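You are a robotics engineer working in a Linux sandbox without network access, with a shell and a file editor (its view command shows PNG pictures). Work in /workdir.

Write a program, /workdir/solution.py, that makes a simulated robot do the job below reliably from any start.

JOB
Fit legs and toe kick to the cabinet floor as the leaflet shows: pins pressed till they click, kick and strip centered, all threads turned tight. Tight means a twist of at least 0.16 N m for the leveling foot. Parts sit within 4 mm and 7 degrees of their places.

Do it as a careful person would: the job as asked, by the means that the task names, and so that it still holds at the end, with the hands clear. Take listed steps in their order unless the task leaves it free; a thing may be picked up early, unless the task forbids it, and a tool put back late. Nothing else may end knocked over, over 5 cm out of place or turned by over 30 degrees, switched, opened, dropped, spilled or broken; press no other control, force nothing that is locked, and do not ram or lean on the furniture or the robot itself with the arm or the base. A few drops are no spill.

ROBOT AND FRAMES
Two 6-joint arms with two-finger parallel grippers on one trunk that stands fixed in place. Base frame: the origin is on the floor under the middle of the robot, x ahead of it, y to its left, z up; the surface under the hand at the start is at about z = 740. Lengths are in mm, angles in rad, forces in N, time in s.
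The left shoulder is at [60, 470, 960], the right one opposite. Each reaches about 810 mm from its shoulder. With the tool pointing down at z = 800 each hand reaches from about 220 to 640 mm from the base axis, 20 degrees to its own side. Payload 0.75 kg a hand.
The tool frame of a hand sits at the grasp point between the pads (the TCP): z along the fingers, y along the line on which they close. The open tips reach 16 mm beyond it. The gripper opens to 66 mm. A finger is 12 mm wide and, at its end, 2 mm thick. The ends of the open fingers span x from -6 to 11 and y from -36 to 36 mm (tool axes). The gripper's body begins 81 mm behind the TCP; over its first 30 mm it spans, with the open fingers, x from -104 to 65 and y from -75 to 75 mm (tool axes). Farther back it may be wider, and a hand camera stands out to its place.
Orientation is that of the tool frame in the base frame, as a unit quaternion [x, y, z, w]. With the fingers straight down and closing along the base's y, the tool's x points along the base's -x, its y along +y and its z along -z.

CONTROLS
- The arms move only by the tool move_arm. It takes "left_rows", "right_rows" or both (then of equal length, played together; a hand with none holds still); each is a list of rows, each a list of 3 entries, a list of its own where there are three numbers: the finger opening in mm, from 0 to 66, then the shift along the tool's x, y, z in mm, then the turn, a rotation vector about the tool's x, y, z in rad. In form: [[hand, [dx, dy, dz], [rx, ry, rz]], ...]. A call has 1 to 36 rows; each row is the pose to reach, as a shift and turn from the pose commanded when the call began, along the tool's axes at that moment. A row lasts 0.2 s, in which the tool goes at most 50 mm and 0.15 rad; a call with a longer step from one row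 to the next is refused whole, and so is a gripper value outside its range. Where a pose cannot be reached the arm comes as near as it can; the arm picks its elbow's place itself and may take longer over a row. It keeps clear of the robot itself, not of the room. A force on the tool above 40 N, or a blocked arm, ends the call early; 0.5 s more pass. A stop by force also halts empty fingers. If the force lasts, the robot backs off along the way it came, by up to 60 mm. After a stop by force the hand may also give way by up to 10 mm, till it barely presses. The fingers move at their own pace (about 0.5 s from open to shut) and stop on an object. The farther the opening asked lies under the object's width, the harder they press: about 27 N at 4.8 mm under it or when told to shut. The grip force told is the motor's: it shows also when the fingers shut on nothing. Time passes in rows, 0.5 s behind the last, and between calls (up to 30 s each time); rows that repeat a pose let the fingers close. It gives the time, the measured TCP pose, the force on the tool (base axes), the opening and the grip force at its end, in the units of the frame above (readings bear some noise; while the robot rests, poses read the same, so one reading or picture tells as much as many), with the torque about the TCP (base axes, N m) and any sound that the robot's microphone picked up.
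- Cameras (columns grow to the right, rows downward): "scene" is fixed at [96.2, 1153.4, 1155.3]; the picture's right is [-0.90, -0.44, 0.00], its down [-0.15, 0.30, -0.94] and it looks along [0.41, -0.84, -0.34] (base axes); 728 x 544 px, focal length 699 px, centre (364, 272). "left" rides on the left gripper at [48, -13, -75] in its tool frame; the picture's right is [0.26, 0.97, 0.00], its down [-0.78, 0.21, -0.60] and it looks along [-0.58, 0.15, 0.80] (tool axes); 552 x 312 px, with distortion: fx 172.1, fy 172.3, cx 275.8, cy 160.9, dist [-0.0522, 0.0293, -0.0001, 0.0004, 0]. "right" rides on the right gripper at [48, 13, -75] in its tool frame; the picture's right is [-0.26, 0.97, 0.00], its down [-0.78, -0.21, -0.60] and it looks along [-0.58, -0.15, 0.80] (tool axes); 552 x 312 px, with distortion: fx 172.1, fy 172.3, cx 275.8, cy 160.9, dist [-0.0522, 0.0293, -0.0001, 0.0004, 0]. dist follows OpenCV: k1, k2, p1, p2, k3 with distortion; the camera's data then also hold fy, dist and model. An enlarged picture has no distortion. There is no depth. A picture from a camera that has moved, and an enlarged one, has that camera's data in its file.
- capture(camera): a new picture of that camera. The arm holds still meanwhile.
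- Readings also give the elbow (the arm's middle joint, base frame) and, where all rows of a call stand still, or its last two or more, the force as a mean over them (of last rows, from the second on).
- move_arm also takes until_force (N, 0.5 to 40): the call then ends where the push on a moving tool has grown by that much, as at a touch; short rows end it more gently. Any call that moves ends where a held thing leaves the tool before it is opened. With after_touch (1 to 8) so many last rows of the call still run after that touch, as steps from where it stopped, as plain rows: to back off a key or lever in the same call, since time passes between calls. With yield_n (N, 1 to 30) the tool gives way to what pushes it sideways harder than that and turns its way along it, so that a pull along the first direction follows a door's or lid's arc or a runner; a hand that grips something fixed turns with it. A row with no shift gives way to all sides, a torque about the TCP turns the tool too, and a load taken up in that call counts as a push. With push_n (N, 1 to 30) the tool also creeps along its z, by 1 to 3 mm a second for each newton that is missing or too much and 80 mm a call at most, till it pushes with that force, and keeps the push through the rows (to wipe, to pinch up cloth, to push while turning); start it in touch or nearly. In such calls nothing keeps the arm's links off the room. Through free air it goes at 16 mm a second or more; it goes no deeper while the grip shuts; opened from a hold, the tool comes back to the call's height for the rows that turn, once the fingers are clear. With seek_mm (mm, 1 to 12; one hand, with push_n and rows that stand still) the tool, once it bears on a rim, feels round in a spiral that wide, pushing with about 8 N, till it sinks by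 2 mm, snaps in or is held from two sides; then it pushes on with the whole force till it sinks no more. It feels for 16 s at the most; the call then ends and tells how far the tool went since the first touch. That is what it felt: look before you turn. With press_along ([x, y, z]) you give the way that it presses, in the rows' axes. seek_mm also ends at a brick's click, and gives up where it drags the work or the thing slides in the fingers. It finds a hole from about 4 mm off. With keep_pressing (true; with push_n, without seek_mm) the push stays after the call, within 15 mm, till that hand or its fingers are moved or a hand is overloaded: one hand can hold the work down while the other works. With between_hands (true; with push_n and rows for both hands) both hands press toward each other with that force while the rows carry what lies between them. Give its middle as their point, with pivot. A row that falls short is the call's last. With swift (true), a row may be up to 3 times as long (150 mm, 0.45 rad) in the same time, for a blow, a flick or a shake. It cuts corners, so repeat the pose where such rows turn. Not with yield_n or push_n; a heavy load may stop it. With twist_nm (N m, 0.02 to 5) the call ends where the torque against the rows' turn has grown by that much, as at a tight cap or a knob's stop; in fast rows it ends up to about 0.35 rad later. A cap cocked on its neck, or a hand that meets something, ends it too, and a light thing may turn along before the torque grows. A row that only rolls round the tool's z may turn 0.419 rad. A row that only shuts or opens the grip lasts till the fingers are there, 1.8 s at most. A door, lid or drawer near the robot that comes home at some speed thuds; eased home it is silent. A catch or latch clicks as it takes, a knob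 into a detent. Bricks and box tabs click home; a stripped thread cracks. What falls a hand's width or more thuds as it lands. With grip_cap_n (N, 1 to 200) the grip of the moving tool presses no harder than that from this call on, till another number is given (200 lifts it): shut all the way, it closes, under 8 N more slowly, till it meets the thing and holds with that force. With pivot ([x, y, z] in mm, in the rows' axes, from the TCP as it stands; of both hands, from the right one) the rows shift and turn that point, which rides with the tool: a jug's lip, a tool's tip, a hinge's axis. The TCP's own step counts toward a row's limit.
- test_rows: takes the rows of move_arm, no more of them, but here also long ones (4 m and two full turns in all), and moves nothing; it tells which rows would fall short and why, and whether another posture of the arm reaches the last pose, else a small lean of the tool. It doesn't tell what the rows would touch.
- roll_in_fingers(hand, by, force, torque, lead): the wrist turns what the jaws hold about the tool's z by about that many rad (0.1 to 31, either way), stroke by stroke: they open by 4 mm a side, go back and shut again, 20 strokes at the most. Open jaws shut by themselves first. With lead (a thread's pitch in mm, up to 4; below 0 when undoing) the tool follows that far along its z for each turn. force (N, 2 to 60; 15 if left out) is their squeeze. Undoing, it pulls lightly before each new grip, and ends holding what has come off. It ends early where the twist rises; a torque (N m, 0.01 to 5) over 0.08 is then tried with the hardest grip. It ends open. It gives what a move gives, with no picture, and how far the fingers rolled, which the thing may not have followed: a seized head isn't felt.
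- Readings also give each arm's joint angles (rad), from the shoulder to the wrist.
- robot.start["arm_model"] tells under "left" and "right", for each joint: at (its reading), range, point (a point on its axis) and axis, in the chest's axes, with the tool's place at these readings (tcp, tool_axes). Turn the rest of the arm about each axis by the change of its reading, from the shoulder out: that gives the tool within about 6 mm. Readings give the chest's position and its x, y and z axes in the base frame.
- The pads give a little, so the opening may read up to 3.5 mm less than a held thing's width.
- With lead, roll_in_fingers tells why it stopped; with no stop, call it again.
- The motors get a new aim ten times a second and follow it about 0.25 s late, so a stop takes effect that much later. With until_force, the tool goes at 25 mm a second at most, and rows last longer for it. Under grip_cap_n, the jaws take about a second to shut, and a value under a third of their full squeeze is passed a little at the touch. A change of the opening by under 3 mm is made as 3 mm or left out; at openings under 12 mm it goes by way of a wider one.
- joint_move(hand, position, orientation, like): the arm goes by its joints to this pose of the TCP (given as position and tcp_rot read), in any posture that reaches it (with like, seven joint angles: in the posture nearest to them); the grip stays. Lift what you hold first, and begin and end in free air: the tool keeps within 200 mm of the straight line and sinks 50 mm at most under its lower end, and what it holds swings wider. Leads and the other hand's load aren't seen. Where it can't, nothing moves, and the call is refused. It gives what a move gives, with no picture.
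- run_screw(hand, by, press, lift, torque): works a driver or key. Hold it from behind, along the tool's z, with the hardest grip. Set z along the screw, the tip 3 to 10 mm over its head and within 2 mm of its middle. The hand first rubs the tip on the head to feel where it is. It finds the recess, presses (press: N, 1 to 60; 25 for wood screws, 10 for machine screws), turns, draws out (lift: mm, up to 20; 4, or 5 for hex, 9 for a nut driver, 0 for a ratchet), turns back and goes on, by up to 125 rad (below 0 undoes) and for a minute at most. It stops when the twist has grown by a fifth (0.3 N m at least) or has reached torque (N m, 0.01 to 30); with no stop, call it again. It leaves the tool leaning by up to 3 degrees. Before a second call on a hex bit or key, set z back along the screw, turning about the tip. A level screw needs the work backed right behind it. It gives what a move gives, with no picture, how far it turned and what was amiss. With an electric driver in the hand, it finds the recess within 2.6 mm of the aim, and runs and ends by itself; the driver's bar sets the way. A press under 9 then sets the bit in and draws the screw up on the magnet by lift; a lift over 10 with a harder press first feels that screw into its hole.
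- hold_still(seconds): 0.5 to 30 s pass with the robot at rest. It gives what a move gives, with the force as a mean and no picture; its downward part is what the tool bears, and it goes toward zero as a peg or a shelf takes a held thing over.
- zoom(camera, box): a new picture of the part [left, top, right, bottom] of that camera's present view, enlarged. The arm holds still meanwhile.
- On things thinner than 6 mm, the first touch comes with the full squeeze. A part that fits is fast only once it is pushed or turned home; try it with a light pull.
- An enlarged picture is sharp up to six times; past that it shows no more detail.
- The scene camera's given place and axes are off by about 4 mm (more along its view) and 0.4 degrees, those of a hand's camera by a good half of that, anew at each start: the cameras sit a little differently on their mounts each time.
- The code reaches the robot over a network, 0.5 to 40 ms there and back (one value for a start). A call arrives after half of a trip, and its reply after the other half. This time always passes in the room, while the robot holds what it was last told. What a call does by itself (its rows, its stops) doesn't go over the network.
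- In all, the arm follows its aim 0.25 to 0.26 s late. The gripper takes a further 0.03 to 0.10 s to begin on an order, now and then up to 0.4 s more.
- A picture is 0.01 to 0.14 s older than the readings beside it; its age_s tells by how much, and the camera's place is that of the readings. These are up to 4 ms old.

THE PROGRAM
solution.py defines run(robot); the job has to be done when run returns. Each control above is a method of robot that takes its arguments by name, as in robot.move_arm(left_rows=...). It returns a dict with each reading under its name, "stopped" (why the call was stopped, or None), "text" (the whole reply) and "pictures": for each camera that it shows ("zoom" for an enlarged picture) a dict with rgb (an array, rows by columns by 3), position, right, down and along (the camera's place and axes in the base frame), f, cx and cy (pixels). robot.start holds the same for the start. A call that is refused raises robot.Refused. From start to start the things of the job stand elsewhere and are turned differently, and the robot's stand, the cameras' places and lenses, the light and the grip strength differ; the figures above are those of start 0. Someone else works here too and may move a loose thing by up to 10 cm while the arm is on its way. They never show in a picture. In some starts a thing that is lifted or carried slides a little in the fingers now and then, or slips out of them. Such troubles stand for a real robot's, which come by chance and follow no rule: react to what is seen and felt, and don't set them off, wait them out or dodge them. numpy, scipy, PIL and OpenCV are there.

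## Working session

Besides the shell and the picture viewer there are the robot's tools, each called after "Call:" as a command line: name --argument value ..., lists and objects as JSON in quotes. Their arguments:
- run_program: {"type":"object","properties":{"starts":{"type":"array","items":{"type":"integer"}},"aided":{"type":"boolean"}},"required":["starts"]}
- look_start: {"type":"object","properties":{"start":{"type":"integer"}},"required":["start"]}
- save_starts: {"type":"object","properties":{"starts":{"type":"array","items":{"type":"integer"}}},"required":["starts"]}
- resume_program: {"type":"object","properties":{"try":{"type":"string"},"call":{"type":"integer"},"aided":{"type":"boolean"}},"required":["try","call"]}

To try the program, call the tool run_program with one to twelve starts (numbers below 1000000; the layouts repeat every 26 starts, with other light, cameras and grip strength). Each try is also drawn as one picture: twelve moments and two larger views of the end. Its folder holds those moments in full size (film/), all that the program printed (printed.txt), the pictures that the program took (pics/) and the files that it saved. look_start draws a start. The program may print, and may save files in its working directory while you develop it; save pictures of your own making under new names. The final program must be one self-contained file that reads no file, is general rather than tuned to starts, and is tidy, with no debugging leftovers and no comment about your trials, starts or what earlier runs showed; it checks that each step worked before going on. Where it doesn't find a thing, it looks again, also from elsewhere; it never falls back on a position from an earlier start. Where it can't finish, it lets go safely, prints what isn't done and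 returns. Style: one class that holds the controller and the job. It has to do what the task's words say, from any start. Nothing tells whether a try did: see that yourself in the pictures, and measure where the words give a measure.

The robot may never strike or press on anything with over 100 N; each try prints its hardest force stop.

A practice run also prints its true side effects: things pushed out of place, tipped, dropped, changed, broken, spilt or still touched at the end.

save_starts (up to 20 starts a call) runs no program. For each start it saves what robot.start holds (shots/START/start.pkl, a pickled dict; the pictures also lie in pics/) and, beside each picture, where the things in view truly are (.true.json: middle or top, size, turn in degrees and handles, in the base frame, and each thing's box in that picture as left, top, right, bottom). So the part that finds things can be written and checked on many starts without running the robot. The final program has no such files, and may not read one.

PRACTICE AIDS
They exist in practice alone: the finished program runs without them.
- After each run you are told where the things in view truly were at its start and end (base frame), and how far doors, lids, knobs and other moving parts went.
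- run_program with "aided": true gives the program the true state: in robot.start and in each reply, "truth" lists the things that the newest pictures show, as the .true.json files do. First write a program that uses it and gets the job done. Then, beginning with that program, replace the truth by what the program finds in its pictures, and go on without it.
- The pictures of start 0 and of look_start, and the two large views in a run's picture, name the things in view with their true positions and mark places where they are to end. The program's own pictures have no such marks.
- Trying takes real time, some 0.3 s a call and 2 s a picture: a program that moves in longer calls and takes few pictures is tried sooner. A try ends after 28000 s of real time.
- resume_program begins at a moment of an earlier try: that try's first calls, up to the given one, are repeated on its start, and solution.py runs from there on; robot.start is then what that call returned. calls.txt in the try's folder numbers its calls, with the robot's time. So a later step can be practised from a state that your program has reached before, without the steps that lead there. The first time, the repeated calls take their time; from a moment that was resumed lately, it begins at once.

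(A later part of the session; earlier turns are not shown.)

```bash
cd /workdir && cat src/c_vis.py src/d_find.py
```

```text
# ---------------------------------------------------------------- pictures

def lens_of(picture):
    """The camera's data as the robot gives them."""
    axes = Rotation.from_matrix(np.transpose([picture['right'], picture['down'], picture['along']]))
    T = frame(picture['position'], axes.as_matrix())
    return Record(given=T, T=T, f=picture['f'], centre=np.array([picture['cx'], picture['cy']]),
                  size=np.array(picture['rgb'].shape[1::-1]))


def box_around(lens, T, points, margin):
    """The part of the picture of a camera at T that shows world points with a margin in mm."""
    uv, depth = project(Record(T=T, f=lens.f, centre=lens.centre), points)
    pad = margin * lens.f / np.maximum(depth[:, None], 40)
    low, high = np.clip((uv - pad).min(0), 0, lens.size), np.clip((uv + pad).max(0), 0, lens.size)
    half = lens.size / 2 * np.clip(((high - low) / lens.size).max(), 1 / 5.5, 1)
    middle = np.clip((low + high) / 2, half, lens.size - half)
    return [*(middle - half).tolist(), *(middle + half).tolist()]


def make_view(picture, T, screens=()):
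    """A picture with its camera pose; screens are (shape, pose) pairs that may stand in the way."""
    rgb = np.asarray(picture['rgb'], np.float32)
    smooth = cv2.GaussianBlur(rgb, (0, 0), .7)
    gx, gy = (cv2.Sobel(smooth, -1, *d, scale=1 / 8) for d in ((1, 0), (0, 1)))
    grain = float(np.median(np.sqrt((gx ** 2 + gy ** 2).mean(2))))
    return Record(rgb=smooth, gx=gx, gy=gy, grain=max(grain, .3), T=T, f=picture['f'], screens=list(screens),
                  given=lens_of(picture).given if 'along' in picture else None,
                  centre=np.array([picture['cx'], picture['cy']]) - .5, size=np.array(rgb.shape[1::-1]), ridges=None)


def project(view, P):
    Y = (P - view.T[:3, 3]) @ view.T[:3, :3]
    depth = np.maximum(Y[..., 2:], 1.)
    return Y[..., :2] / depth * view.f + view.centre, depth[..., 0]


def on_plane(view, uv, z):
    """Where the rays through pixels meet a level plane."""
    uv = np.asarray(uv, float)
    ray = np.concatenate([(uv - view.centre) / view.f, np.ones_like(uv[..., :1])], -1) @ view.T[:3, :3].T
    return view.T[:3, 3] + ray * ((z - view.T[2, 3]) / np.minimum(ray[..., 2:], -1e-3))


def in_picture(view, uv, margin=3):
    return ((uv > margin) & (uv < view.size - 1 - margin)).all(-1)


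def sample(image, uv):
    uv = uv.astype(np.float32)
    return cv2.remap(image, uv[..., 0], uv[..., 1], cv2.INTER_LINEAR, borderMode=cv2.BORDER_REPLICATE)


def unscreened(view, P, screens=()):
    free = np.ones(len(P), bool)
    for s, T in [*view.screens, *screens]:
        back = inv(T)
        free &= ~hidden(s, apply(back, P), apply(back, view.T[:3, 3]))
    return free


def visible_edges(view, s, T, screens=()):
    """Edge points of a posed shape in view: world points, pixel normals and weights."""
    P, D, weight = outline(s, apply(inv(T), view.T[:3, 3]))
    P, D = apply(T, P), D @ T[:3, :3].T
    uv, depth = project(view, P)
    along = project(view, P + .1 * D)[0] - uv
    length = np.linalg.norm(along, axis=1) * 10
    keep = in_picture(view, uv) & (depth > 20)
    keep[keep] = unscreened(view, P[keep], screens)
    weight = weight * np.minimum(1, length * s.step / 2) * np.minimum(1, 2 * length * depth / view.f)
    return P[keep], unit(along[keep])[:, ::-1] * [1, -1], weight[keep]


def edge_peaks(view, uv, normal, reach):
    """Along each normal: the offsets and strengths (0 to 1) of the edges that cross it."""
    offsets = np.arange(-reach - 1, reach + 2, dtype=float)
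    line = uv[:, None] + offsets[:, None] * normal[:, None]
    tangent = (normal[:, ::-1] * [1, -1])[:, None]
    gx, gy = (sum(sample(g, line + t * tangent) for t in (-1.2, 0, 1.2)) / 3 for g in (view.gx, view.gy))
    nx, ny = normal[:, None, :1], normal[:, None, 1:]
    across = np.sqrt(((gx * nx + gy * ny) ** 2).mean(2))
    astray = np.sqrt(((gx * ny - gy * nx) ** 2).mean(2))
    a, b, c = across[:, :-2], across[:, 1:-1], across[:, 2:]
    peak = (b > a) & (b >= c) & (astray[:, 1:-1] < .45 * b)
    sharp = np.maximum(b - .8 * np.minimum(np.roll(across, 3, 1), np.roll(across, -3, 1))[:, 1:-1], 0)
    fine = np.clip(.5 * (a - c) / np.minimum(a - 2 * b + c, -1e-6), -.5, .5)
    return offsets[1:-1] + fine, peak * sharp ** 2 / (sharp ** 2 + (2 * view.grain) ** 2)


def fit(s, T0, prior, views, screens=(), blur=4., start=None):
    """The pose near T0 (covariance prior) that lays the shape's edges on those of the pictures.

    blur is how many pixels the start may be off. The result also tells the share of the edges
    that were found (score), how much of them was in view (seen) and the covariance (cov).
    """
    T, stiff = T0 if start is None else start, np.linalg.inv(prior)
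    result = Record(T=T, score=0., seen=0., cov=prior, info=0 * stiff)
    for sigma in [*np.geomspace(max(blur, .8), .8, 2 + int(2 * np.log2(max(blur, 1)))), .7]:
        found = []
        for view in views:
            P, normal, weight = visible_edges(view, s, T, screens)
            if len(P):
                uv = project(view, P)[0]
                found.append((view, apply(inv(T), P), normal, weight, uv,
                              *edge_peaks(view, uv, normal, int(2.5 * sigma + 1))))
        if not found:
            return result
        for _ in range(3):
            H, g, hit, total = np.zeros((6, 6)), np.zeros(6), 0, 0
            for view, local, normal, weight, uv0, offset, strength in found:
                P = apply(T, local)
                uv, depth = project(view, P)
                miss = offset - ((uv - uv0) * normal).sum(1)[:, None]
                like = strength * np.exp(-.5 * (miss / sigma) ** 2)
                mass = like.sum(1)
                pull = np.c_[normal * view.f, -((uv - view.centre) * normal).sum(1)] / depth[:, None] @ view.T[:3, :3].T
                J = np.c_[pull, np.cross(P - T[:3, 3], pull)]
                w = weight ** 2 * mass / (mass + .15) / (2 * sigma ** 2 + 1)
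                H += J.T @ (J * w[:, None])
                g += J.T @ (w * (like * miss).sum(1) / (mass + 1e-9))
                hit += weight @ (strength * np.exp(-.5 * (miss / 1.2) ** 2)).max(1)
                total += weight.sum()
            T = nudged(T, np.linalg.solve(H + stiff, g - stiff @ gap(T, T0)))
        result = Record(T=T, score=hit / max(total, 1e-6), seen=total, cov=np.linalg.inv(H + stiff), info=H)
    return result


def ridges(view):
    """Eight maps, one for each edge direction, of how near a clear edge lies."""
    if view.ridges is None:
        xx, xy, yy = ((a * b).mean(2) for a, b in ((view.gx, view.gx), (view.gx, view.gy), (view.gy, view.gy)))
        size, angle = np.sqrt(xx + yy), .5 * np.arctan2(2 * xy, xx - yy)
        normal = np.stack([np.cos(angle), np.sin(angle)], -1)
        grid = np.stack(np.meshgrid(*map(np.arange, view.size)), -1)
        near = [sample(size, grid + k * normal) for k in (-1, 1, -3, 3)]
        sharp = np.maximum(size - .8 * np.minimum(*near[2:]), 0) * (size >= np.maximum(*near[:2]))
        strength = sharp ** 2 / (sharp ** 2 + (3 * view.grain) ** 2)
        maps = [(strength * np.maximum(np.cos(2 * (angle - k * PI / 8)), 0) ** 3).astype(np.float32) for k in range(8)]
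        view.ridges = {0: np.array(maps)}
    return view.ridges


def soft_ridges(view, radius):
    maps = ridges(view)
    if radius not in maps:
        soft = [cv2.GaussianBlur(m, (0, 0), radius) * 2.5 * radius for m in maps[0]]
        maps[radius] = np.minimum(np.array(soft), 1)
    return maps[radius]


def vote(view, s, T, shifts, grid, screens=(), most=90):
    """For each shift of the posed shape, the share of its edges near edges of the picture; and their weight."""
    P, normal, weight = visible_edges(view, s, T, screens)
    if weight.sum() < 4:
        return np.zeros(len(shifts)), 0.
    total, pick = weight.sum(), np.linspace(0, len(P) - 1, min(most, len(P))).astype(int)
    P, normal, weight = P[pick], normal[pick], weight[pick]
    uv, depth = project(view, P + shifts[:, None])
    maps = soft_ridges(view, int(np.clip(round(.5 * grid * view.f / np.median(depth)), 1, 6)))
    u, v = np.moveaxis(np.clip(np.rint(uv), 0, view.size - 1).astype(int), -1, 0)
    direction = np.rint(np.arctan2(normal[:, 1], normal[:, 0]) * 8 / PI).astype(int) % 8
    return (maps[direction, v, u] * in_picture(view, uv, 0)) @ weight / weight.sum(), total


# ---------------------------------------------------------------- finding things

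# For each kind: how many there are, the height of its telling face, and the least and most of its
# brightness, warmth (red over blue, logarithmic) and redness (red over green), against the table top.
LOOKS = {
    'kick': (1, 826, (.1, .9), (-1., -.2), (-.6, -.07)), 'strip': (1, 756, (.15, .85), (.3, .8), (.22, .42)),
    'block': (1, 760, (.75, 2.), (.28, .8), (.06, .3)), 'pin': (4, 748, (.2, 2.), (.8, 4.), (.38, 2.)),
    'socket': (4, 760, (0., .55), (-.35, .3), (-.15, .15)), 'foot': (4, 764, (0., .6), (-.35, .3), (-.15, .15)),
    'leg': (4, 830, (.3, 2.5), (-.4, .2), (-.2, .12)), 'clip': (2, 764, (.2, 2.5), (-.5, .15), (-.2, .12)),
}
# The directions of a part that can point down when it rests on the table; the usual ones first.
DOWNS = {
    'socket': [(0, 0, -1), (0, 0, 1), (0, 1, .116), (0, -1, .116), (-1, 0, .116)],
    'pin': [(1, 0, 0), (0, 0, 1), (1, 0, -.36)], 'leg': [(0, 0, -1), (1, 0, 0)],
    'foot': [(0, 0, -1), (0, 0, 1), (1, 0, -.393)],
    'clip': [(0, 0, -1), (1, 0, 0), (-1, 0, 0), (0, -1, 0), (0, 1, 0), (0, -.108, 1)],
    'kick': [(0, 0, -1), (0, 1, 0)], 'strip': [(0, 0, -1), (0, 1, 0), (0, 0, 1)], 'block': [(0, 0, -1)],
}
USUAL = {'pin': 2}
FOLDS = {'pin': 0, 'foot': 0, 'leg': 4, 'kick': 2, 'strip': 2, 'block': 2}
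CELL = 4.
GRID = np.stack(np.meshgrid(np.arange(240, 860, CELL), np.arange(-500, 770, CELL), [0.], indexing='ij'), -1)[:, :, 0]


def resting(kind, down, place, yaw, level=TABLE):
    """The pose of a part that rests on a level with its middle over place."""
    down = unit(down)
    R = turn(EZ * yaw) @ (turn(EX * PI) if down[2] > .999 else aligning(down, -EZ))
    s = SHAPES[kind]
    return frame([*(place[:2] - (R @ s.middle)[:2]), level - (np.vstack(s.corners) @ R[2]).min()], R)


def yaws(kind, down, step):
    folds = FOLDS.get(kind, 1) if abs(unit(down)[2]) > .999 else 1
    return np.arange(0, 2 * PI / folds - 1e-6, step * DEG) if folds else [0.]


def middle_of(thing):
    return apply(thing.T, SHAPES[thing.kind].middle)


def table_colour(views, panel):
    places = GRID[2:110:4, 10:-10:4].reshape(-1, 3) + EZ * TABLE
    places = places[distance(SHAPES['panel'], apply(inv(panel), places)) > 10]
    pixels = [(view, project(view, places)[0]) for view in views]
    return np.median(np.vstack([sample(view.rgb, uv[None])[0][in_picture(view, uv)] for view, uv in pixels]), 0)


def tint(view, kind):
    """Which pixels have the colour of a kind."""
    r, g, b = np.moveaxis((view.rgb + 2) / view.white, 2, 0)
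    marks = (r + g + b) / 3, np.log(r / b), np.log(r / g)
    return np.prod([(m > low) & (m < high) for m, (low, high) in zip(marks, LOOKS[kind][2:])], 0).astype(np.float32)


def covered(view, screens):
    """Which pixels the posed shapes take up."""
    mask = np.zeros(view.size[::-1], np.uint8)
    for s, T in screens:
        for corners in s.corners:
            P = apply(T, corners)
            P = np.vstack([P + t * (np.roll(P, k, 0) - P) for k in (1, 2, 4) for t in (0, .25, .5, .75)])
            uv, depth = project(view, P)
            if (depth > 8).sum() > 2:
                cv2.fillConvexPoly(mask, cv2.convexHull(np.rint(uv[depth > 8]).astype(np.int32)), 1)
    return cv2.dilate(mask, np.ones((7, 7))) > 0


def heat(views, kind, screens, level=None):
    """For each cell of the table, how well the views agree that the kind's colour shows there."""
    places = GRID + EZ * (level or LOOKS[kind][1])
    screens = [(s, T) for s, T in screens if apply(T, np.vstack(s.corners))[:, 2].max() > places[0, 0, 2] - 25]
    votes, weights = np.zeros((2, *GRID.shape[:2]))
    for view in views:
        free = ~covered(view, view.screens + screens)
        marks = tint(view, kind) * free
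        if kind in ('leg', 'clip'):
            marks = np.minimum(8 * cv2.GaussianBlur(ridges(view)[0].max(0) * marks, (0, 0), view.f / 60), 1)
        uv, depth = project(view, places)
        weight = in_picture(view, uv) * (sample(free.astype(np.float32), uv) > .5) * (300 / np.maximum(depth, 200)) ** 3
        votes += weight * sample(marks, uv)
        weights += weight
    return (votes / (weights + .15)).astype(np.float32)


def slide(mm=6., degrees=8.):
    """Covariance of a thing that rests on a level surface."""
    return spread([mm, mm, 1.], [.6, .6, degrees])


def agree(kind, T, views, screens=(), blur=4.):
    """Fit a resting thing in each view that shows it, and join the results."""
    s, fits = SHAPES[kind], []
    for view in views:
        uv, depth = project(view, apply(T, np.vstack(s.corners)))
        if (in_picture(view, uv) & (depth < 520)).any() or s.radius > 90:
            fits.append(fit(s, T, spread([6, 6, 2], [1, 1, 8]), [view], screens, blur))
    fits = [f for f in fits if f.seen > 10]
    H, g = np.linalg.inv(slide(20, 20)), np.zeros(6)
    for f in fits:
        if f.score > .45:
            weight = f.info @ np.linalg.inv(np.eye(6) + spread(1.5, .3) @ f.info)
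            H, g = H + weight, g + weight @ gap(f.T, T)
    seen = sum(f.seen for f in fits)
    return Record(kind=kind, T=nudged(T, np.linalg.solve(H, g) * [1, 1, 0, 0, 0, 1]), fitted=False, seen=seen,
                  score=sum(f.score * f.seen for f in fits) / (seen + 8))


def best_votes(kind, poses, views, shifts, grid, screens=()):
    """Pairs of share and pose: for each posed shape the shift that the views speak for most, best first."""
    found = []
    for T in poses:
        votes = [vote(view, SHAPES[kind], T, shifts, grid, screens) for view in views]
        share = sum(v * weight for v, weight in votes) / (sum(weight for _, weight in votes) + 8)
        found.append((share.max(), moved(T, shifts[share.argmax()])))
    return sorted(found, key=lambda pair: -pair[0])


def square(half_x, half_y, step):
    return np.array([[x, y, 0] for x in np.arange(-half_x, half_x + .1, step) for y in np.arange(-half_y, half_y + .1, step)])


def guesses(kind, place, views, screens, downs, step, level):
    """The views that show a place best, and the likely rests of a part there as (share, pose, down)."""
    probes = np.vstack([[*place[:2], level + z] + square(20, 20, 20) for z in (0, SHAPES[kind].high[2])])

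    def worth(view):
        uv, depth = project(view, probes)
        return (in_picture(view, uv, 6) & unscreened(view, probes, screens)).mean() ** 2 * min(view.f / depth.mean(), 1.3)

    best = [view for view in sorted(views, key=worth)[:-3:-1] if worth(view) > .05]
    step *= .7 if kind == 'pin' else 1
    found = []
    for down in (downs or DOWNS[kind][:USUAL.get(kind, 1)]) if best else ():
        poses = [resting(kind, down, place, yaw, level) for yaw in yaws(kind, down, 20 if kind == 'pin' else 3.4 * step)]
        found += [(*pair, down) for pair in best_votes(kind, poses, best, square(7 * step, 7 * step, step), step, screens)[:3]]
    return best, sorted(found, key=lambda guess: -guess[0])


def find_near(kind, place, views, screens=(), downs=None, level=TABLE):
    """The best fit of a part of that kind around a place."""
    best, likely = guesses(kind, place, views, screens, downs, 3., level)
    found = [Record(score=0.)]
    for _, T, down in likely[:6]:
        T = fit(SHAPES[kind], T, slide(), best[:1], screens, best[0].f / 85).T
        T = resting(kind, down, apply(T, SHAPES[kind].middle), yaw_of(T, kind, down), level)
        found.append(agree(kind, T, views, screens))
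    return max(found, key=lambda thing: thing.score)


def yaw_of(T, kind, down):
    return rotvec(T[:3, :3] @ resting(kind, down, EZ, 0)[:3, :3].T)[2]


def find_bar(kind, views, screens, level=TABLE):
    """The best fit of one of the long things."""
    s, warm = SHAPES[kind], heat(views, kind, screens)
    offsets, best = square(200, 200, CELL).reshape(101, 101, 3), (0, None)
    for yaw in np.arange(0, PI, 2 * DEG):
        x, y, _ = np.moveaxis(abs(offsets @ turn(EZ * yaw)), 2, 0)
        inside = (x < s.high[0]) * np.clip(s.high[1] + 2 - y, 0, 4)
        around = (x < s.high[0] + 20) * (y < s.high[1] + 22) * (inside == 0)
        match = cv2.filter2D(warm, -1, inside / inside.sum() - .7 * around / around.sum(), borderType=cv2.BORDER_CONSTANT)
        place = GRID.reshape(-1, 3)[match.argmax()]
        best = max(best, (match.max(), (place, yaw)), key=lambda pair: pair[0])
    if best[0] < .15:
        return Record(score=0.)
    place, yaw = best[1]
    poses = [resting(kind, -EZ, place, yaw + extra * DEG, level) for extra in np.arange(-3, 3.1, 1)]
    T = best_votes(kind, poses, views, square(6, 15, 3) @ turn(EZ * yaw).T, 3, screens)[0][1]
    return agree(kind, agree(kind, T, views, screens, 6).T, views, screens)


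def find_leaflet(views, kick, screens):
    poses = [frame([max(kick[0], 650) + 75, kick[1], TABLE], turn(EZ * yaw * DEG) @ LEAFLET_LEAN) for yaw in range(-12, 13, 3)]
    T = best_votes('leaflet', poses, views, square(95, 150, 5), 6, screens)[0][1]
    return agree('leaflet', T, views, screens, 8)


def screens_of(things):
    return [(SHAPES[thing.kind], thing.T) for thing in things if thing.kind != 'platform']


def find_parts(kind, views, things, wanted, downs=None, panel=None):
    """Up to wanted further parts of a kind, away from the known things: on the table, or else on the panel."""
    level, things = PANEL_TOP if panel else TABLE, [thing for thing in things if thing is not panel]
    height = level + 14 if downs else LOOKS[kind][1]
    warm = cv2.GaussianBlur(heat(views, kind, screens_of(things), height), (0, 0), 1 if kind == 'pin' else 2.5)

    def outside(thing, z):
        return distance(SHAPES[thing.kind], apply(inv(thing.T), GRID.reshape(-1, 3) + EZ * z)).reshape(warm.shape)

    for thing in things:
        warm *= outside(thing, level + 12) > (2 if kind == 'pin' else 8)
    if panel:
        warm *= outside(panel, level - 5) < 0
    seeds, found = [], []
    while warm.max() > .1 and len(seeds) < 40:
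        seeds.append(GRID.reshape(-1, 3)[warm.argmax()])
        warm *= np.linalg.norm(GRID - seeds[-1], axis=2) > (20 if kind == 'pin' else 32)

    def around(place):
        return [t for t in things + found if norm(middle_of(t)[:2] - place[:2]) < SHAPES[t.kind].radius + 110]

    ranked = [guess for seed in seeds for guess in guesses(kind, seed, views, screens_of(around(seed)), downs, 5., level)[1][:1]]
    for _, T, _ in sorted(ranked, key=lambda guess: -guess[0])[:3 * wanted + 3]:
        place = apply(T, SHAPES[kind].middle)
        if sum(part.score > .55 for part in found) < wanted and all(norm(middle_of(part) - place) > 18 for part in found):
            part = find_near(kind, place, views, screens_of(around(place)), downs, level)
            if part.score > .42 and not any(overlap(part, other) for other in around(place)):
                found.append(part)
    return sorted(found, key=lambda part: -part.score)[:wanted]


def overlap(a, b):
    """Whether a would stand inside the bounds of b."""
    s, P = SHAPES[b.kind], apply(inv(b.T) @ a.T, part_points(a.kind))
    return ((P > s.low + 3.5) & (P < s.high - 3.5)).all(1).mean() > .02
```

```bash
cd /workdir && cat src/e_grasp.py src/f_arm.py
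```

```text
# ---------------------------------------------------------------- ways to hold a part

# Point on the part, line along which the fingers close, width there, and where that point lies on the pads (x, z).
PINCHES = {
    'socket': [((0, 0, 15), axis, 36.9, (PAD_X, 8)) for axis in (EX, EY)],
    'pin': [((0, 0, 7), EY, 16., (PAD_X, 12))],
    'leg': [((0, 0, 72), EY, 28., (PAD_X, 2))],
    'clip': [((0, 0, 14), EX, 37., (PAD_X, 7))],
    'foot': [((0, 0, 20), EY, 46., (0, 7))],
    'kick': [((x, 0, 62), EY, 12., (PAD_X, 4)) for x in (0, 25, -25)],
    'strip': [((x, 0, 9), EY, 19.2, (PAD_X, 11)) for x in (0, 25, -25)],
}


@lru_cache(None)
def holds(kind):
    """All ways to hold a part: its pose in the tool frame and the width between the pads."""
    found = []
    for point, axis, width, (x, z) in PINCHES[kind]:
        for y in (axis, -axis):
            for angle in np.arange(-180, 180, 5) * DEG:
                way = turn(y * angle) @ -EZ
                T = inv(frame(point, np.transpose([np.cross(y, way), y, way])) @ frame([-x, 0, -z]))
                if distance(SHAPES[kind], apply(inv(T), hand_points(2 * int(width / 2) + 4))).min() > .2:
                    found.append(Record(T=T, width=width, point=np.array(point, float), price=abs(point[0]) / 25))
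    return found


def twins(kind, T):
    """The poses that look the same as T."""
    count = FOLDS.get(kind, 1) or 24
    return [T @ frame(R=turn(EZ * 2 * PI * k / count)) for k in range(count)]


def over(value, limit, scale):
    return (np.maximum(value - limit, 0) / scale) ** 2


def strain(q, T):
    """How awkward postures are: a leaning tool, a stretched elbow, a straight or far turned wrist."""
    q = np.moveaxis(q, -1, 0)
    return (over(np.arccos(np.clip(-T[..., 2, 2], -1, 1)), 0, .5) + over(.8, q[2], .22) + over(.6, q[4], .25)
            + over(abs(q[3]), 1.2, .6) + over(abs(q[5]), 1.6, .9) + over(q[4], 1.85, .2))


def cheapest_stops(cost, extra):
    """The cheapest way from the first row's place to the second's, by way of up to two of the other rows.

    cost tells how hard each hold (column) is at each place, extra is the price of a further carry.
    Returns the total and the (place, hold) pairs at which the part is taken and set down.
    """
    holding, trail, best = cost[0], [[(0, h)] for h in range(cost.shape[1])], (np.inf, [])
    for carries in range(3 if len(cost) > 2 else 1):
        if carries:
            lying = holding + cost[2:]
            again = lying.min(1)[:, None] + cost[2:] + extra
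            came = lying.argmin(1)
            trail = [trail[came[r]] + [(r + 2, came[r]), (r + 2, h)] for h, r in enumerate(again.argmin(0))]
            holding = again.min(0)
        total = holding + cost[1]
        if total.min() < best[0]:
            best = total.min(), trail[total.argmin()] + [(1, total.argmin())]
        if best[0] < (carries + 1) * extra:
            break
    return best

SWEEPS = {
    'left': [(560, 130), (680, 200), (760, 400), (730, 620), (650, 400), (610, 640), (530, 400), (490, 640),
             (410, 400), (380, 640), (300, 400), (290, 620)],
    'right': [(560, 20), (680, -90), (670, -320), (550, -110), (550, -340), (430, -90), (430, -340), (310, -90), (310, -320)],
}


class Trouble(Exception):
    """A step did not go as planned."""


class CabinetBase:
    """Controls both arms and does the job."""

    def __init__(self, robot):
        self.robot = robot
        self.arms = {hand: Record(error=np.zeros(18), opening=66., held=None, white=None, trim=np.zeros(6))
                     for hand in SIDE}
        self.things = [Record(kind='platform', T=frame(), fitted=False)]
        self.panel = None
        self.sightings = []
        self.scene = lens_of(robot.start['pictures']['scene'])
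        self.note(robot.start)
        for hand, arm in self.arms.items():
            arm.lens = lens_of(robot.start['pictures'][hand])
            arm.given_mount = inv(arm.read) @ arm.lens.given
            arm.mount = arm.finger_mount = arm.given_mount
            arm.command = arm.read

    # ------------------------------------------------------------ readings

    def note(self, reply):
        for hand, arm in self.arms.items():
            if hand + '_position' in reply:
                q = np.delete(reply[hand + '_joint angles'], 2)
                arm.read = frame(reply[hand + '_position'], forward(hand, q)[:3, :3])
                arm.q = inverse(hand, arm.read)
                arm.width = reply[hand + '_opening']
                arm.force = np.array(reply.get(hand + '_mean force', reply[hand + '_force']))
                arm.torque = np.array(reply[hand + '_wrist_torque'])
        return reply

    def pose_at(self, hand, q):
        """Where the tool truly is at read joint angles q."""
        return forward(hand, q + joint_error(hand, q, self.arms[hand].error))

    def tool(self, hand):
        return self.pose_at(hand, self.arms[hand].q)

    def joints_for(self, hand, T, slack=0.):
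        """Joint readings that put the tool truly at T, or None where the arm can't."""
        true = inverse(hand, T)
        if ((true < LOWEST_JOINTS - .12) | (true > HIGHEST_JOINTS + .12)).any():
            return None
        error = self.arms[hand].error
        q = true - joint_error(hand, true - error[:6], error)
        inside = (q > LOWEST_JOINTS - slack).all() and (q < HIGHEST_JOINTS + slack).all()
        return q if inside and true[2] > LOWEST_JOINTS[2] - slack else None

    # ------------------------------------------------------------ free space

    def clearance(self, points, skip=()):
        """How far points stay from the table and the known things, up to 40 mm."""
        least = min(40., points[:, 2].min() - TABLE)
        low, high = points.min(0) - least, points.max(0) + least
        carried = [arm.held.thing for arm in self.arms.values() if arm.held]
        for thing in self.things:
            s = SHAPES[thing.kind]
            middle = apply(thing.T, s.middle)
            reach = abs(thing.T[:3, :3]) @ (s.high - s.middle)
            if (middle + reach < low).any() or (middle - reach > high).any():
                continue
            near = points[(abs(points - middle) < reach + max(least, 0)).all(1)]
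            if len(near) and not any(thing is other for other in (*skip, *carried)):
                least = min(least, distance(s, apply(inv(thing.T), near)).min())
        return least

    def bulk(self, hand, opening=None, held=True):
        """Points of the hand and what it holds, in the tool frame."""
        arm = self.arms[hand]
        points = hand_points(2 * int(np.ceil((max(arm.opening, arm.width) if opening is None else opening) / 2)))
        if held and arm.held:
            points = np.vstack([points, apply(arm.held.T, part_points(arm.held.thing.kind))])
        return points

    def line(self, hand, A, B, step=25.):
        """Joint path on which the tool goes straight from A to B, or None."""
        way = gap(B, A)
        count = int(max(1, np.ceil(norm(way[:3]) / step), np.ceil(norm(way[3:]) / .12)))
        path = [self.joints_for(hand, nudged(A, way * k / count), .06) for k in range(1, count + 1)]
        return None if any(q is None for q in path) else path

    def raised(self, hand, T, height):
        """Joint path from T up to a height, drawing in where the arm is too short for that."""
        if height <= T[2, 3]:
            return []
        inward = unit((shoulder(hand) - T[:3, 3] + T[:3, 2] * HAND) * [1, 1, 0])
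        for pull in (0, 15, 30, 60, 100, -40):
            path = self.line(hand, T, moved(T, EZ * (height - T[2, 3]) + inward * pull))
            if path:
                return path
        return None

    def route(self, hand, goal, skip=()):
        """The lowest joint path to a tool pose that keeps clear of everything, or None."""
        start, q_start, q_goal = self.tool(hand), self.arms[hand].q, self.joints_for(hand, goal, .06)
        if q_goal is None:
            return None
        points = self.bulk(hand)
        ends = [(T[:3, 3], self.clearance(apply(T, points), skip) - 1.5) for T in (start, goal)]
        low = min(start[2, 3], goal[2, 3])
        for height in low + np.array([0, 25, 50, 80, 110, 150, 190, 240, 300]):
            up, down = self.raised(hand, start, height), self.raised(hand, goal, height)
            if up is None or down is None:
                continue
            a, b = [q_start, *up][-1], [q_goal, *down][-1]
            way = gap(forward(hand, b), forward(hand, a))
            count = int(max(1, norm(way[:3]) / 22, abs(b - a).sum() / .22))
            path = [*up, *(a + (b - a) * k / count for k in range(1, count + 1)), *[q_goal, *down][-2::-1]]
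            for q in path:
                T = self.pose_at(hand, q)
                need = min(16, *(max(free, 0) + .05 * norm(T[:3, 3] - p) for p, free in ends))
                if self.clearance(apply(T, points), skip) < need:
                    break
            else:
                return path
        return None

    # ------------------------------------------------------------ motion

    def send(self, hand, poses, **options):
        """Command poses (as the motors read them), one a row; tells whether the call ran through."""
        arm = self.arms[hand]
        steps = [inv(arm.command) @ T for T in poses]
        rows = [[float(arm.opening), s[:3, 3].tolist(), rotvec(s).tolist()] for s in steps]
        reply = self.note(self.robot.move_arm(**{hand + '_rows': rows}, **options))
        whole = not reply['stopped'] and 'out of reach' not in reply['text']
        arm.command = poses[-1] if whole and 'push_n' not in options else arm.read
        arm.reply = reply
        return whole

    def lead(self, hand, q, direction=0.):
        """How far the joints' aims must lie ahead of q, against sag and against friction in a direction."""
        weight = weight_on(hand, q)
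        return self.arms[hand].trim + SAG * weight + (PLAY + PLAY_UNDER_WEIGHT * abs(weight)) * direction

    def resync(self, hand):
        """Make the commanded pose, which no reading tells, a known one. The hand has to be in free air."""
        arm = self.arms[hand]
        goal = forward(hand, arm.q + self.lead(hand, arm.q))
        self.note(self.robot.joint_move(hand=hand, position=goal[:3, 3].tolist(), like=np.insert(arm.q, 2, 0).tolist(),
                                        orientation=Rotation.from_matrix(goal[:3, :3]).as_quat().tolist()))
        arm.command = goal

    def follow(self, hand, path, pace=1., **options):
        """Run along a joint path, starting and ending gently."""
        arm = self.arms[hand]
        knots = np.array([inverse(hand, arm.command), *path])
        poses = [forward(hand, q) for q in knots]
        ways = np.array([gap(b, a) for a, b in zip(poses, poses[1:])])
        cost = np.maximum(np.linalg.norm(ways[:, :3], axis=1) / 44, np.linalg.norm(ways[:, 3:], axis=1) / .12)
        cost = np.r_[0, np.cumsum(np.maximum(cost, abs(np.diff(knots, axis=0)).max(1) / .2) + 1e-6)] / pace
        speeds = np.ones(int(np.ceil(cost[-1] + .9)))
        speeds[[0, -1]] = .55
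        marks = np.cumsum(speeds) / speeds.sum() * cost[-1]
        rows = [forward(hand, [np.interp(m, cost, j) for j in knots.T]) for m in marks]
        while rows:
            turned = [norm(rotvec(inv(arm.command) @ T)) for T in rows[:36]]
            count = next((k for k, a in enumerate(turned) if a > 2.7), len(turned))
            if not self.send(hand, rows[:count], **options):
                return False
            rows = rows[count:]
        return True

    def travel(self, hand, goal, skip=(), pace=1.):
        path = self.route(hand, goal, skip)
        if path is None:
            raise Trouble('no free way for the %s hand' % hand)
        self.arms[hand].trim *= max(.3, 1 - norm(path[-1] - self.arms[hand].q))
        if not self.follow(hand, [q + self.lead(hand, q) for q in path], pace):
            raise Trouble('the %s hand was stopped on its way' % hand)

    def set_fingers(self, hand, opening, **options):
        arm = self.arms[hand]
        arm.opening = float(np.clip(opening, 0, 66))
        self.send(hand, [arm.command], **options)

    def park(self, hand):
        goal = frame([300, 520 * SIDE[hand], 1010], pointing(0))
        if norm(self.tool(hand)[:3, 3] - goal[:3, 3]) > 30:
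            self.travel(hand, goal)
```

```bash
cd /workdir && cat src/g_look.py src/h_plan.py
```

```text
    # ------------------------------------------------------------ looking

    def snap(self, hand, box):
        """An enlarged picture of a part of the hand camera's view."""
        arm = self.arms[hand]
        view = make_view(self.robot.zoom(camera=hand, box=[float(b) for b in box])['pictures']['zoom'], None)
        arm.read = view.given @ inv(arm.given_mount)
        arm.q = inverse(hand, arm.read)
        view.hand, view.q, view.width = hand, arm.q, int(round(arm.width))
        self.locate(view)
        return view

    def locate(self, view):
        """Give a view its camera pose, as far as the arm's errors are known by now."""
        view.tool = self.pose_at(view.hand, view.q)
        view.T = view.tool @ self.arms[view.hand].mount
        view.screens = [(fingers(view.width, 1.5), view.tool)]
        view.white = self.arms[view.hand].white

    def look(self, hand, points, margin=10.):
        """A picture enlarged around world points, with a margin in mm."""
        return self.snap(hand, box_around(self.arms[hand].lens, self.tool(hand) @ self.arms[hand].mount, points, margin))

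    def look_across(self, points, margin=10.):
        """A picture of the fixed camera, enlarged around world points."""
        box = box_around(self.scene, self.scene.T, points, margin)
        view = make_view(self.robot.zoom(camera='scene', box=box)['pictures']['zoom'], None)
        view.T = self.scene.T @ inv(self.scene.given) @ view.given
        view.screens = [(part, self.tool(hand)) for hand, arm in self.arms.items() for part in (fingers(int(arm.width), 1.5), BODY)]
        return view

    def align_scene(self):
        """Correct the fixed camera's pose by where it sees the panel."""
        view = self.look_across(apply(self.panel.T, part_points('panel')), 25)
        others = screens_of(t for t in self.things if t is not self.panel)
        shifts = square(24, 24, 3) @ view.T[:3, :3].T
        start = best_votes('panel', [self.panel.T], [view], shifts, 3, others)[0][1]
        found = fit(SHAPES['panel'], self.panel.T, spread(10, .6), [view], others, 6, start)
        if found.score > .35:
            self.scene.T = self.panel.T @ inv(found.T) @ self.scene.T

    def viewpoint(self, hand, aim, reach, R):
        """The tool pose with axes R from which aim shows just above the finger tips, reach away."""
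        sight = R @ unit([-.2, .08 * SIDE[hand], 1])
        return frame(aim - sight * reach - R @ self.arms[hand].mount[:3, 3], R)

    def overlook(self, hand, aim, reach=330., yaw=0., tilt=0., roll=0.):
        """Go to look down on a point, leaning more where the arm is short, and take a wide picture."""
        away = np.asarray(aim) - shoulder(hand)
        outward = np.cross(unit(away * [1, 1, 0]), EZ)
        for lean in np.array([0, 8, 16, 24, 32, 40, -10, -20]) * DEG:
            goal = self.viewpoint(hand, aim, reach, turn(outward * lean) @ pointing(yaw, tilt, roll))
            if self.joints_for(hand, goal) is not None and self.clearance(apply(goal, self.bulk(hand))) > 25:
                self.travel(hand, goal)
                size = self.arms[hand].lens.size
                return self.snap(hand, size[[0, 1, 0, 1]] * [.24, 0, .76, .52])
        return None

    # ------------------------------------------------------------ calibration

    def measure_fingers(self, hand):
        """Fix the camera's place on the hand by where it sees the finger tips."""
        arm = self.arms[hand]
        view = self.look(hand, apply(self.tool(hand), [[0, -36, 8], [0, 36, 8]]), 14)
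        view.T, view.screens = arm.given_mount, []
        model, prior = finger_tips(arm.width), spread(2.5, .2, lever=FINGER_TIP)
        tips = max((fit(model, frame(), prior, [view], blur=9, start=frame([x, y, 0]))
                    for x in (-2.5, 0, 2.5) for y in (-2.5, 0, 2.5)), key=lambda found: found.score)
        if tips.score > .6:
            arm.mount = arm.finger_mount = moved(arm.given_mount, FINGER_TIP - apply(tips.T, FINGER_TIP))
        return tips.score > .6

    def panel_guesses(self, view):
        """Poses of the panel that would explain a blue label in the view."""
        r, g, b = np.moveaxis(view.rgb + 1, 2, 0)
        blue = cv2.morphologyEx(((b > 1.15 * r) & (b > .95 * g)).astype(np.uint8), cv2.MORPH_CLOSE, np.ones((3, 3)))
        for contour in cv2.findContours(blue, cv2.RETR_EXTERNAL, cv2.CHAIN_APPROX_NONE)[0]:
            middle, size, angle = cv2.minAreaRect(on_plane(view, contour[:, 0], PANEL_TOP)[:, :2].astype(np.float32))
            if 95 < max(size) < 175 and 10 < min(size) < 34:
                for half in (0, PI):
                    R = turn(EZ * (angle * DEG + half + (size[0] < size[1]) * PI / 2))
                    yield frame([*middle, PANEL_TOP], R) @ frame([0, -62, 0])

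    def sight_panel(self, view):
        """Find the panel in a view however wrong the arm reads, and learn the arm's errors from it."""
        panel, loose = SHAPES['panel'], spread(40, 8)
        best = fit(panel, self.panel.T, loose, [view], blur=12) if self.panel else Record(score=0)
        for guess in self.panel_guesses(view):
            for tilt in np.array([(0, 0), (4, 0), (-4, 0), (0, 4), (0, -4), (5, 5), (-5, 5), (5, -5), (-5, -5)]) * DEG:
                if best.score < .62:
                    start = nudged(guess @ frame([0, 62, 0]), np.r_[0, 0, 0, tilt, 0]) @ frame([0, -62, 0])
                    best = max(best, fit(panel, start, loose, [view], blur=14), key=lambda found: found.score)
        if best.score < .55 or best.seen < 120:
            return False
        if self.panel is None:
            self.panel = Record(kind='panel', T=upright(best.T, PANEL_TOP), fitted=True)
            self.things.append(self.panel)
        noise = best.cov + spread(.5, .07, lever=view.T[:3, 3] - best.T[:3, 3])
        self.sightings.append((view.hand, view.q, inv(view.T) @ best.T, np.linalg.cholesky(np.linalg.inv(noise)).T))
        self.solve_errors()
        return True

    def solve_errors(self):
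        """The joint errors, camera turns and panel pose that best explain all sightings of the panel."""
        scale = np.r_[np.r_[2, 2, 2, 4, 4, 4, np.full(6, .5), np.full(6, .25), np.full(3, .25)] * DEG, .15, .15, .3]
        tips, panel = frame(FINGER_TIP), self.panel.T

        def unpack(x):
            for arm, part in zip(self.arms.values(), x[3:].reshape(2, -1) * scale):
                arm.error = part[:18]
                arm.mount = tips @ frame(part[21:], turn(part[18:21])) @ inv(tips) @ arm.finger_mount
            self.panel.T = nudged(panel, np.r_[x[:2], 0, 0, 0, x[2] * DEG])

        def misfit(x):
            unpack(x)
            return np.concatenate([x[3:]] + [
                weight @ gap(self.pose_at(hand, q) @ self.arms[hand].mount @ seen, self.panel.T)
                for hand, q, seen, weight in self.sightings])

        unpack(least_squares(misfit, np.zeros(3 + 2 * len(scale)), loss='soft_l1', f_scale=2., max_nfev=15).x)

    def calibrate(self, hand):
        """Look at the panel from several postures; returns the views."""
        side, views, good = SIDE[hand], [], 0
        for aim in ((430, 130), (380, 60), (380, 220), (480, 130), (330, 130), (430, -40), (430, 320)):
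            if self.panel is None:
                views.append(self.overlook(hand, [*aim, TABLE], 350, -.6 * side))
                if views[-1] and not self.sight_panel(views[-1]):
                    self.sight_panel(self.snap(hand, [0, 0, *self.arms[hand].lens.size]))
        if self.panel is None:
            raise Trouble('the panel was not found')
        for yaw, tilt, roll, reach in ((-50, 0, 0, 330), (5, 10, -22, 300), (-110, 18, 12, 300), (-165, -10, 20, 300),
                                       (-70, -15, 0, 300), (-30, 25, 15, 320), (-90, 5, -15, 330), (-10, 0, 0, 330)):
            if good < 5:
                aim = self.panel.T[:3, 3] + [15, 20 * side, 0]
                views.append(self.overlook(hand, aim, reach, yaw * DEG * side, tilt * DEG, roll * DEG * side))
                good += bool(views[-1]) and self.sight_panel(views[-1])
        if good < 3:
            raise Trouble('the %s hand could not be calibrated' % hand)
        return [view for view in views if view]

    def sweep(self, hand, spots):
        views = [self.overlook(hand, [*spot, TABLE]) for spot in spots]
        return [view for view in views if view]

    def survey(self):
        """Calibrate both arms, take pictures of the whole table and find the things on it."""
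        views = []
        for hand in SIDE:
            self.resync(hand)
        self.park('right')
        for hand, spots in SWEEPS.items():
            for yaw, y in ((0, 420), (-1, 300), (-.5, 150)):
                self.overlook(hand, [400, y * SIDE[hand], TABLE], yaw=yaw * SIDE[hand])
                if self.measure_fingers(hand):
                    break
            self.set_fingers(hand, 0)
            own = self.calibrate(hand) + self.sweep(hand, spots)
            self.park(hand)
            self.arms[hand].white = table_colour(own, self.panel.T)
            views += own
        for view in views:
            self.locate(view)
        for kind in ('kick', 'strip', 'block'):
            bar = find_bar(kind, views, screens_of(self.things), TABLE + 6 * (kind == 'kick'))
            if bar.score > .45:
                self.things.append(bar)
                if kind == 'kick':
                    self.things.append(Record(kind='stand', T=moved(bar.T, -6 * EZ), fitted=False))
                    self.things.append(find_leaflet(views, bar.T[:3, 3], screens_of(self.things)))
        for kind in ('pin', 'socket', 'foot', 'clip', 'leg'):
            self.things += find_parts(kind, views, self.things, LOOKS[kind][0])
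        return views

    def rediscover(self, thing, place, fallen=False):
        """Look for a part that is not where it was: around a place at first, then all over the table."""
        self.things = [other for other in self.things if other is not thing]
        near = 'left' if place[1] > 0 else 'right'
        views, best = [], Record(score=0.)
        for hand, spots in [(near, place[:2] + np.array([(55, 0), (-55, 0)])),
                            (near, place[:2] + np.array([(130, 90), (130, -90), (-110, 90), (-110, -90)])),
                            *((hand, [*SWEEPS[hand], (430, 130), (310, 130)]) for hand in sorted(SIDE, key=near.__ne__))]:
            self.park(OTHER[hand])
            self.arms[hand].opening = 0.
            views += self.sweep(hand, spots)
            for downs, panel in [(None, None), (DOWNS[thing.kind], None), (DOWNS[thing.kind], self.panel)][:3 if fallen else 1]:
                if thing.kind in ('kick', 'strip'):
                    found = [find_bar(thing.kind, views, screens_of(self.things), thing.T[2, 3])]
                else:
                    found = find_parts(thing.kind, views, self.things, 1, downs, panel)
                best = max([best, *found], key=lambda part: part.score)
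            if best.score > .52:
                thing.T = best.T
                self.things.append(thing)
                return
        raise Trouble('a %s was not found again' % thing.kind)

    # ------------------------------------------------------------ planning

    def hardness(self, hand, tools, rise=45.):
        """The strain of the arm at tool poses; infinite where it can't get there from rise above."""
        high, offset = tools.copy(), self.arms[hand].error[:6]
        high[..., 2, 3] += rise
        able = (tools[..., 2, 2] < -.45) & (abs(tools[..., 2, 1]) < .2)
        for T in (high, tools):
            true = inverse(hand, T)
            q = true - offset
            able &= ((q > LOWEST_JOINTS + .02) & (q < HIGHEST_JOINTS - .02)).all(-1) & (true[..., 2] > LOWEST_JOINTS[2])
        return np.where(able, strain(q, tools), np.inf)

    def crowding(self, tool, opening, skip):
        """The price of little room for the hand at a pose."""
        points = apply(tool, hand_points(2 * int(opening / 2)))
        near = np.linalg.norm(points - apply(tool, FINGER_TIP), axis=1) < opening / 2 + 25
        tips, body = self.clearance(points[near], skip), self.clearance(points[~near], skip)
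        return over(5, tips, 4) + over(12, body, 4) if tips > 0 and body > 3 else np.inf

    def rests(self, thing, goal):
        """Poses, grouped by looks, in which a part can be set down at free places."""
        kind, s = thing.kind, SHAPES[thing.kind]
        spots = np.array([[x, y, TABLE] for x in range(275, 640, 25) for y in range(-300, 630, 25)], float)
        edge = distance(SHAPES['panel'], apply(inv(self.panel.T), spots + 9 * EZ) * [1, 1, 0] - 9 * EZ)
        local = abs(apply(inv(self.panel.T), spots)[:, :2])
        inside = (local < SHAPES['panel'].high[:2] - s.radius).all(1)
        spots[inside, 2] = PANEL_TOP
        room = np.min([distance(SHAPES[t.kind], apply(inv(t.T), spots + EZ * z)) for t in self.things
                       if t is not thing and t is not self.panel for z in (3, 14)], 0)
        room = np.where(inside, room, np.minimum(room, edge + 10))
        need = norm((s.high - s.low)[:2]) / 2 + 26
        spots, room = spots[room > need], np.minimum(room[room > need], need + 40)
        reach = [np.linalg.norm(spots - shoulder(hand), axis=1) for hand in SIDE]
        chosen = []
        for far, count in ((np.maximum(*reach), 8), (np.linalg.norm(spots - middle_of(thing), axis=1) / 2, 4),
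                           (np.linalg.norm(spots - goal[:3, 3], axis=1) / 2, 4)):
            chosen += list(np.argsort(far - room)[:count])
        down = DOWNS[kind][0]
        folds = (FOLDS.get(kind, 1) or 24) if down[2] < 0 else 1
        return [[resting(kind, down, spot, 2 * PI * (k / 24 + n / folds), spot[2]) for n in range(folds)]
                for spot in spots[np.unique(chosen)] for k in range(24 // folds)]

    def plan(self, thing, goals, rise, relay=True):
        """The first carry on the easiest way of a part to one of the goals, or None.

        Where one carry can't do it, the part is set down on the way and taken anew, maybe by the other hand.
        """
        places = [twins(thing.kind, thing.T), goals] + (self.rests(thing, goals[0]) if relay else [])
        poses, first = np.concatenate(places), np.cumsum([0] + [len(place) for place in places])
        choices = [(hand, hold) for hand in SIDE for hold in holds(thing.kind)]
        backs = np.array([inv(hold.T) for hold in holds(thing.kind)])
        rises = np.where(np.arange(len(poses)) < first[1], 45, rise)[:, None]
        usable = (poses[:, None, 2, :3] * backs[:, :3, 2]).sum(-1) < -.45
        cost = np.full((len(poses), 2, len(backs)), np.inf)
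        p, h = np.nonzero(usable)
        for k, hand in enumerate(SIDE):
            cost[p, k, h] = self.hardness(hand, poses[p] @ backs[h], rises[p, 0])
        cost = cost.reshape(len(poses), -1)
        cost[first[1]:first[2]] = 1.5 * cost[first[1]:first[2]] + [hold.price for _, hold in choices]
        least, checked = np.minimum.reduceat(cost, first[:-1]), set()
        while True:
            total, stops = cheapest_stops(least, 3.)
            stances = [(first[n] + cost[first[n]:first[n + 1], h].argmin(), n, h) for n, h in stops]
            if checked.issuperset(stances):
                break
            for p, n, h in set(stances) - checked:
                hold = choices[h][1]
                cost[p, h] += self.crowding(poses[p] @ inv(hold.T), hold.width + (8 if n == 1 else 14), [thing])
                least[n, h] = cost[first[n]:first[n + 1], h].min()
            checked.update(stances)
        if not stances:
            return None
        hand, hold = choices[stances[0][2]]
        return Record(cost=total, thing=thing, hand=hand, hold=hold, source=poses[stances[0][0]],
                      goal=poses[stances[1][0]], last=len(stances) == 2)

    def easiest(self, tools, opening, skip=()):
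        """The hand and the pose, out of some tool poses, that are the easiest."""
        best = np.inf, None, None
        for hand in SIDE:
            cost = self.hardness(hand, np.array(tools))
            for k in np.argsort(cost):
                if cost[k] < best[0]:
                    best = min(best, (cost[k] + self.crowding(tools[k], opening, skip), hand, tools[k]), key=lambda b: b[0])
        if best[1] is None:
            raise Trouble('no hand reaches the place')
        return best[1:]
```

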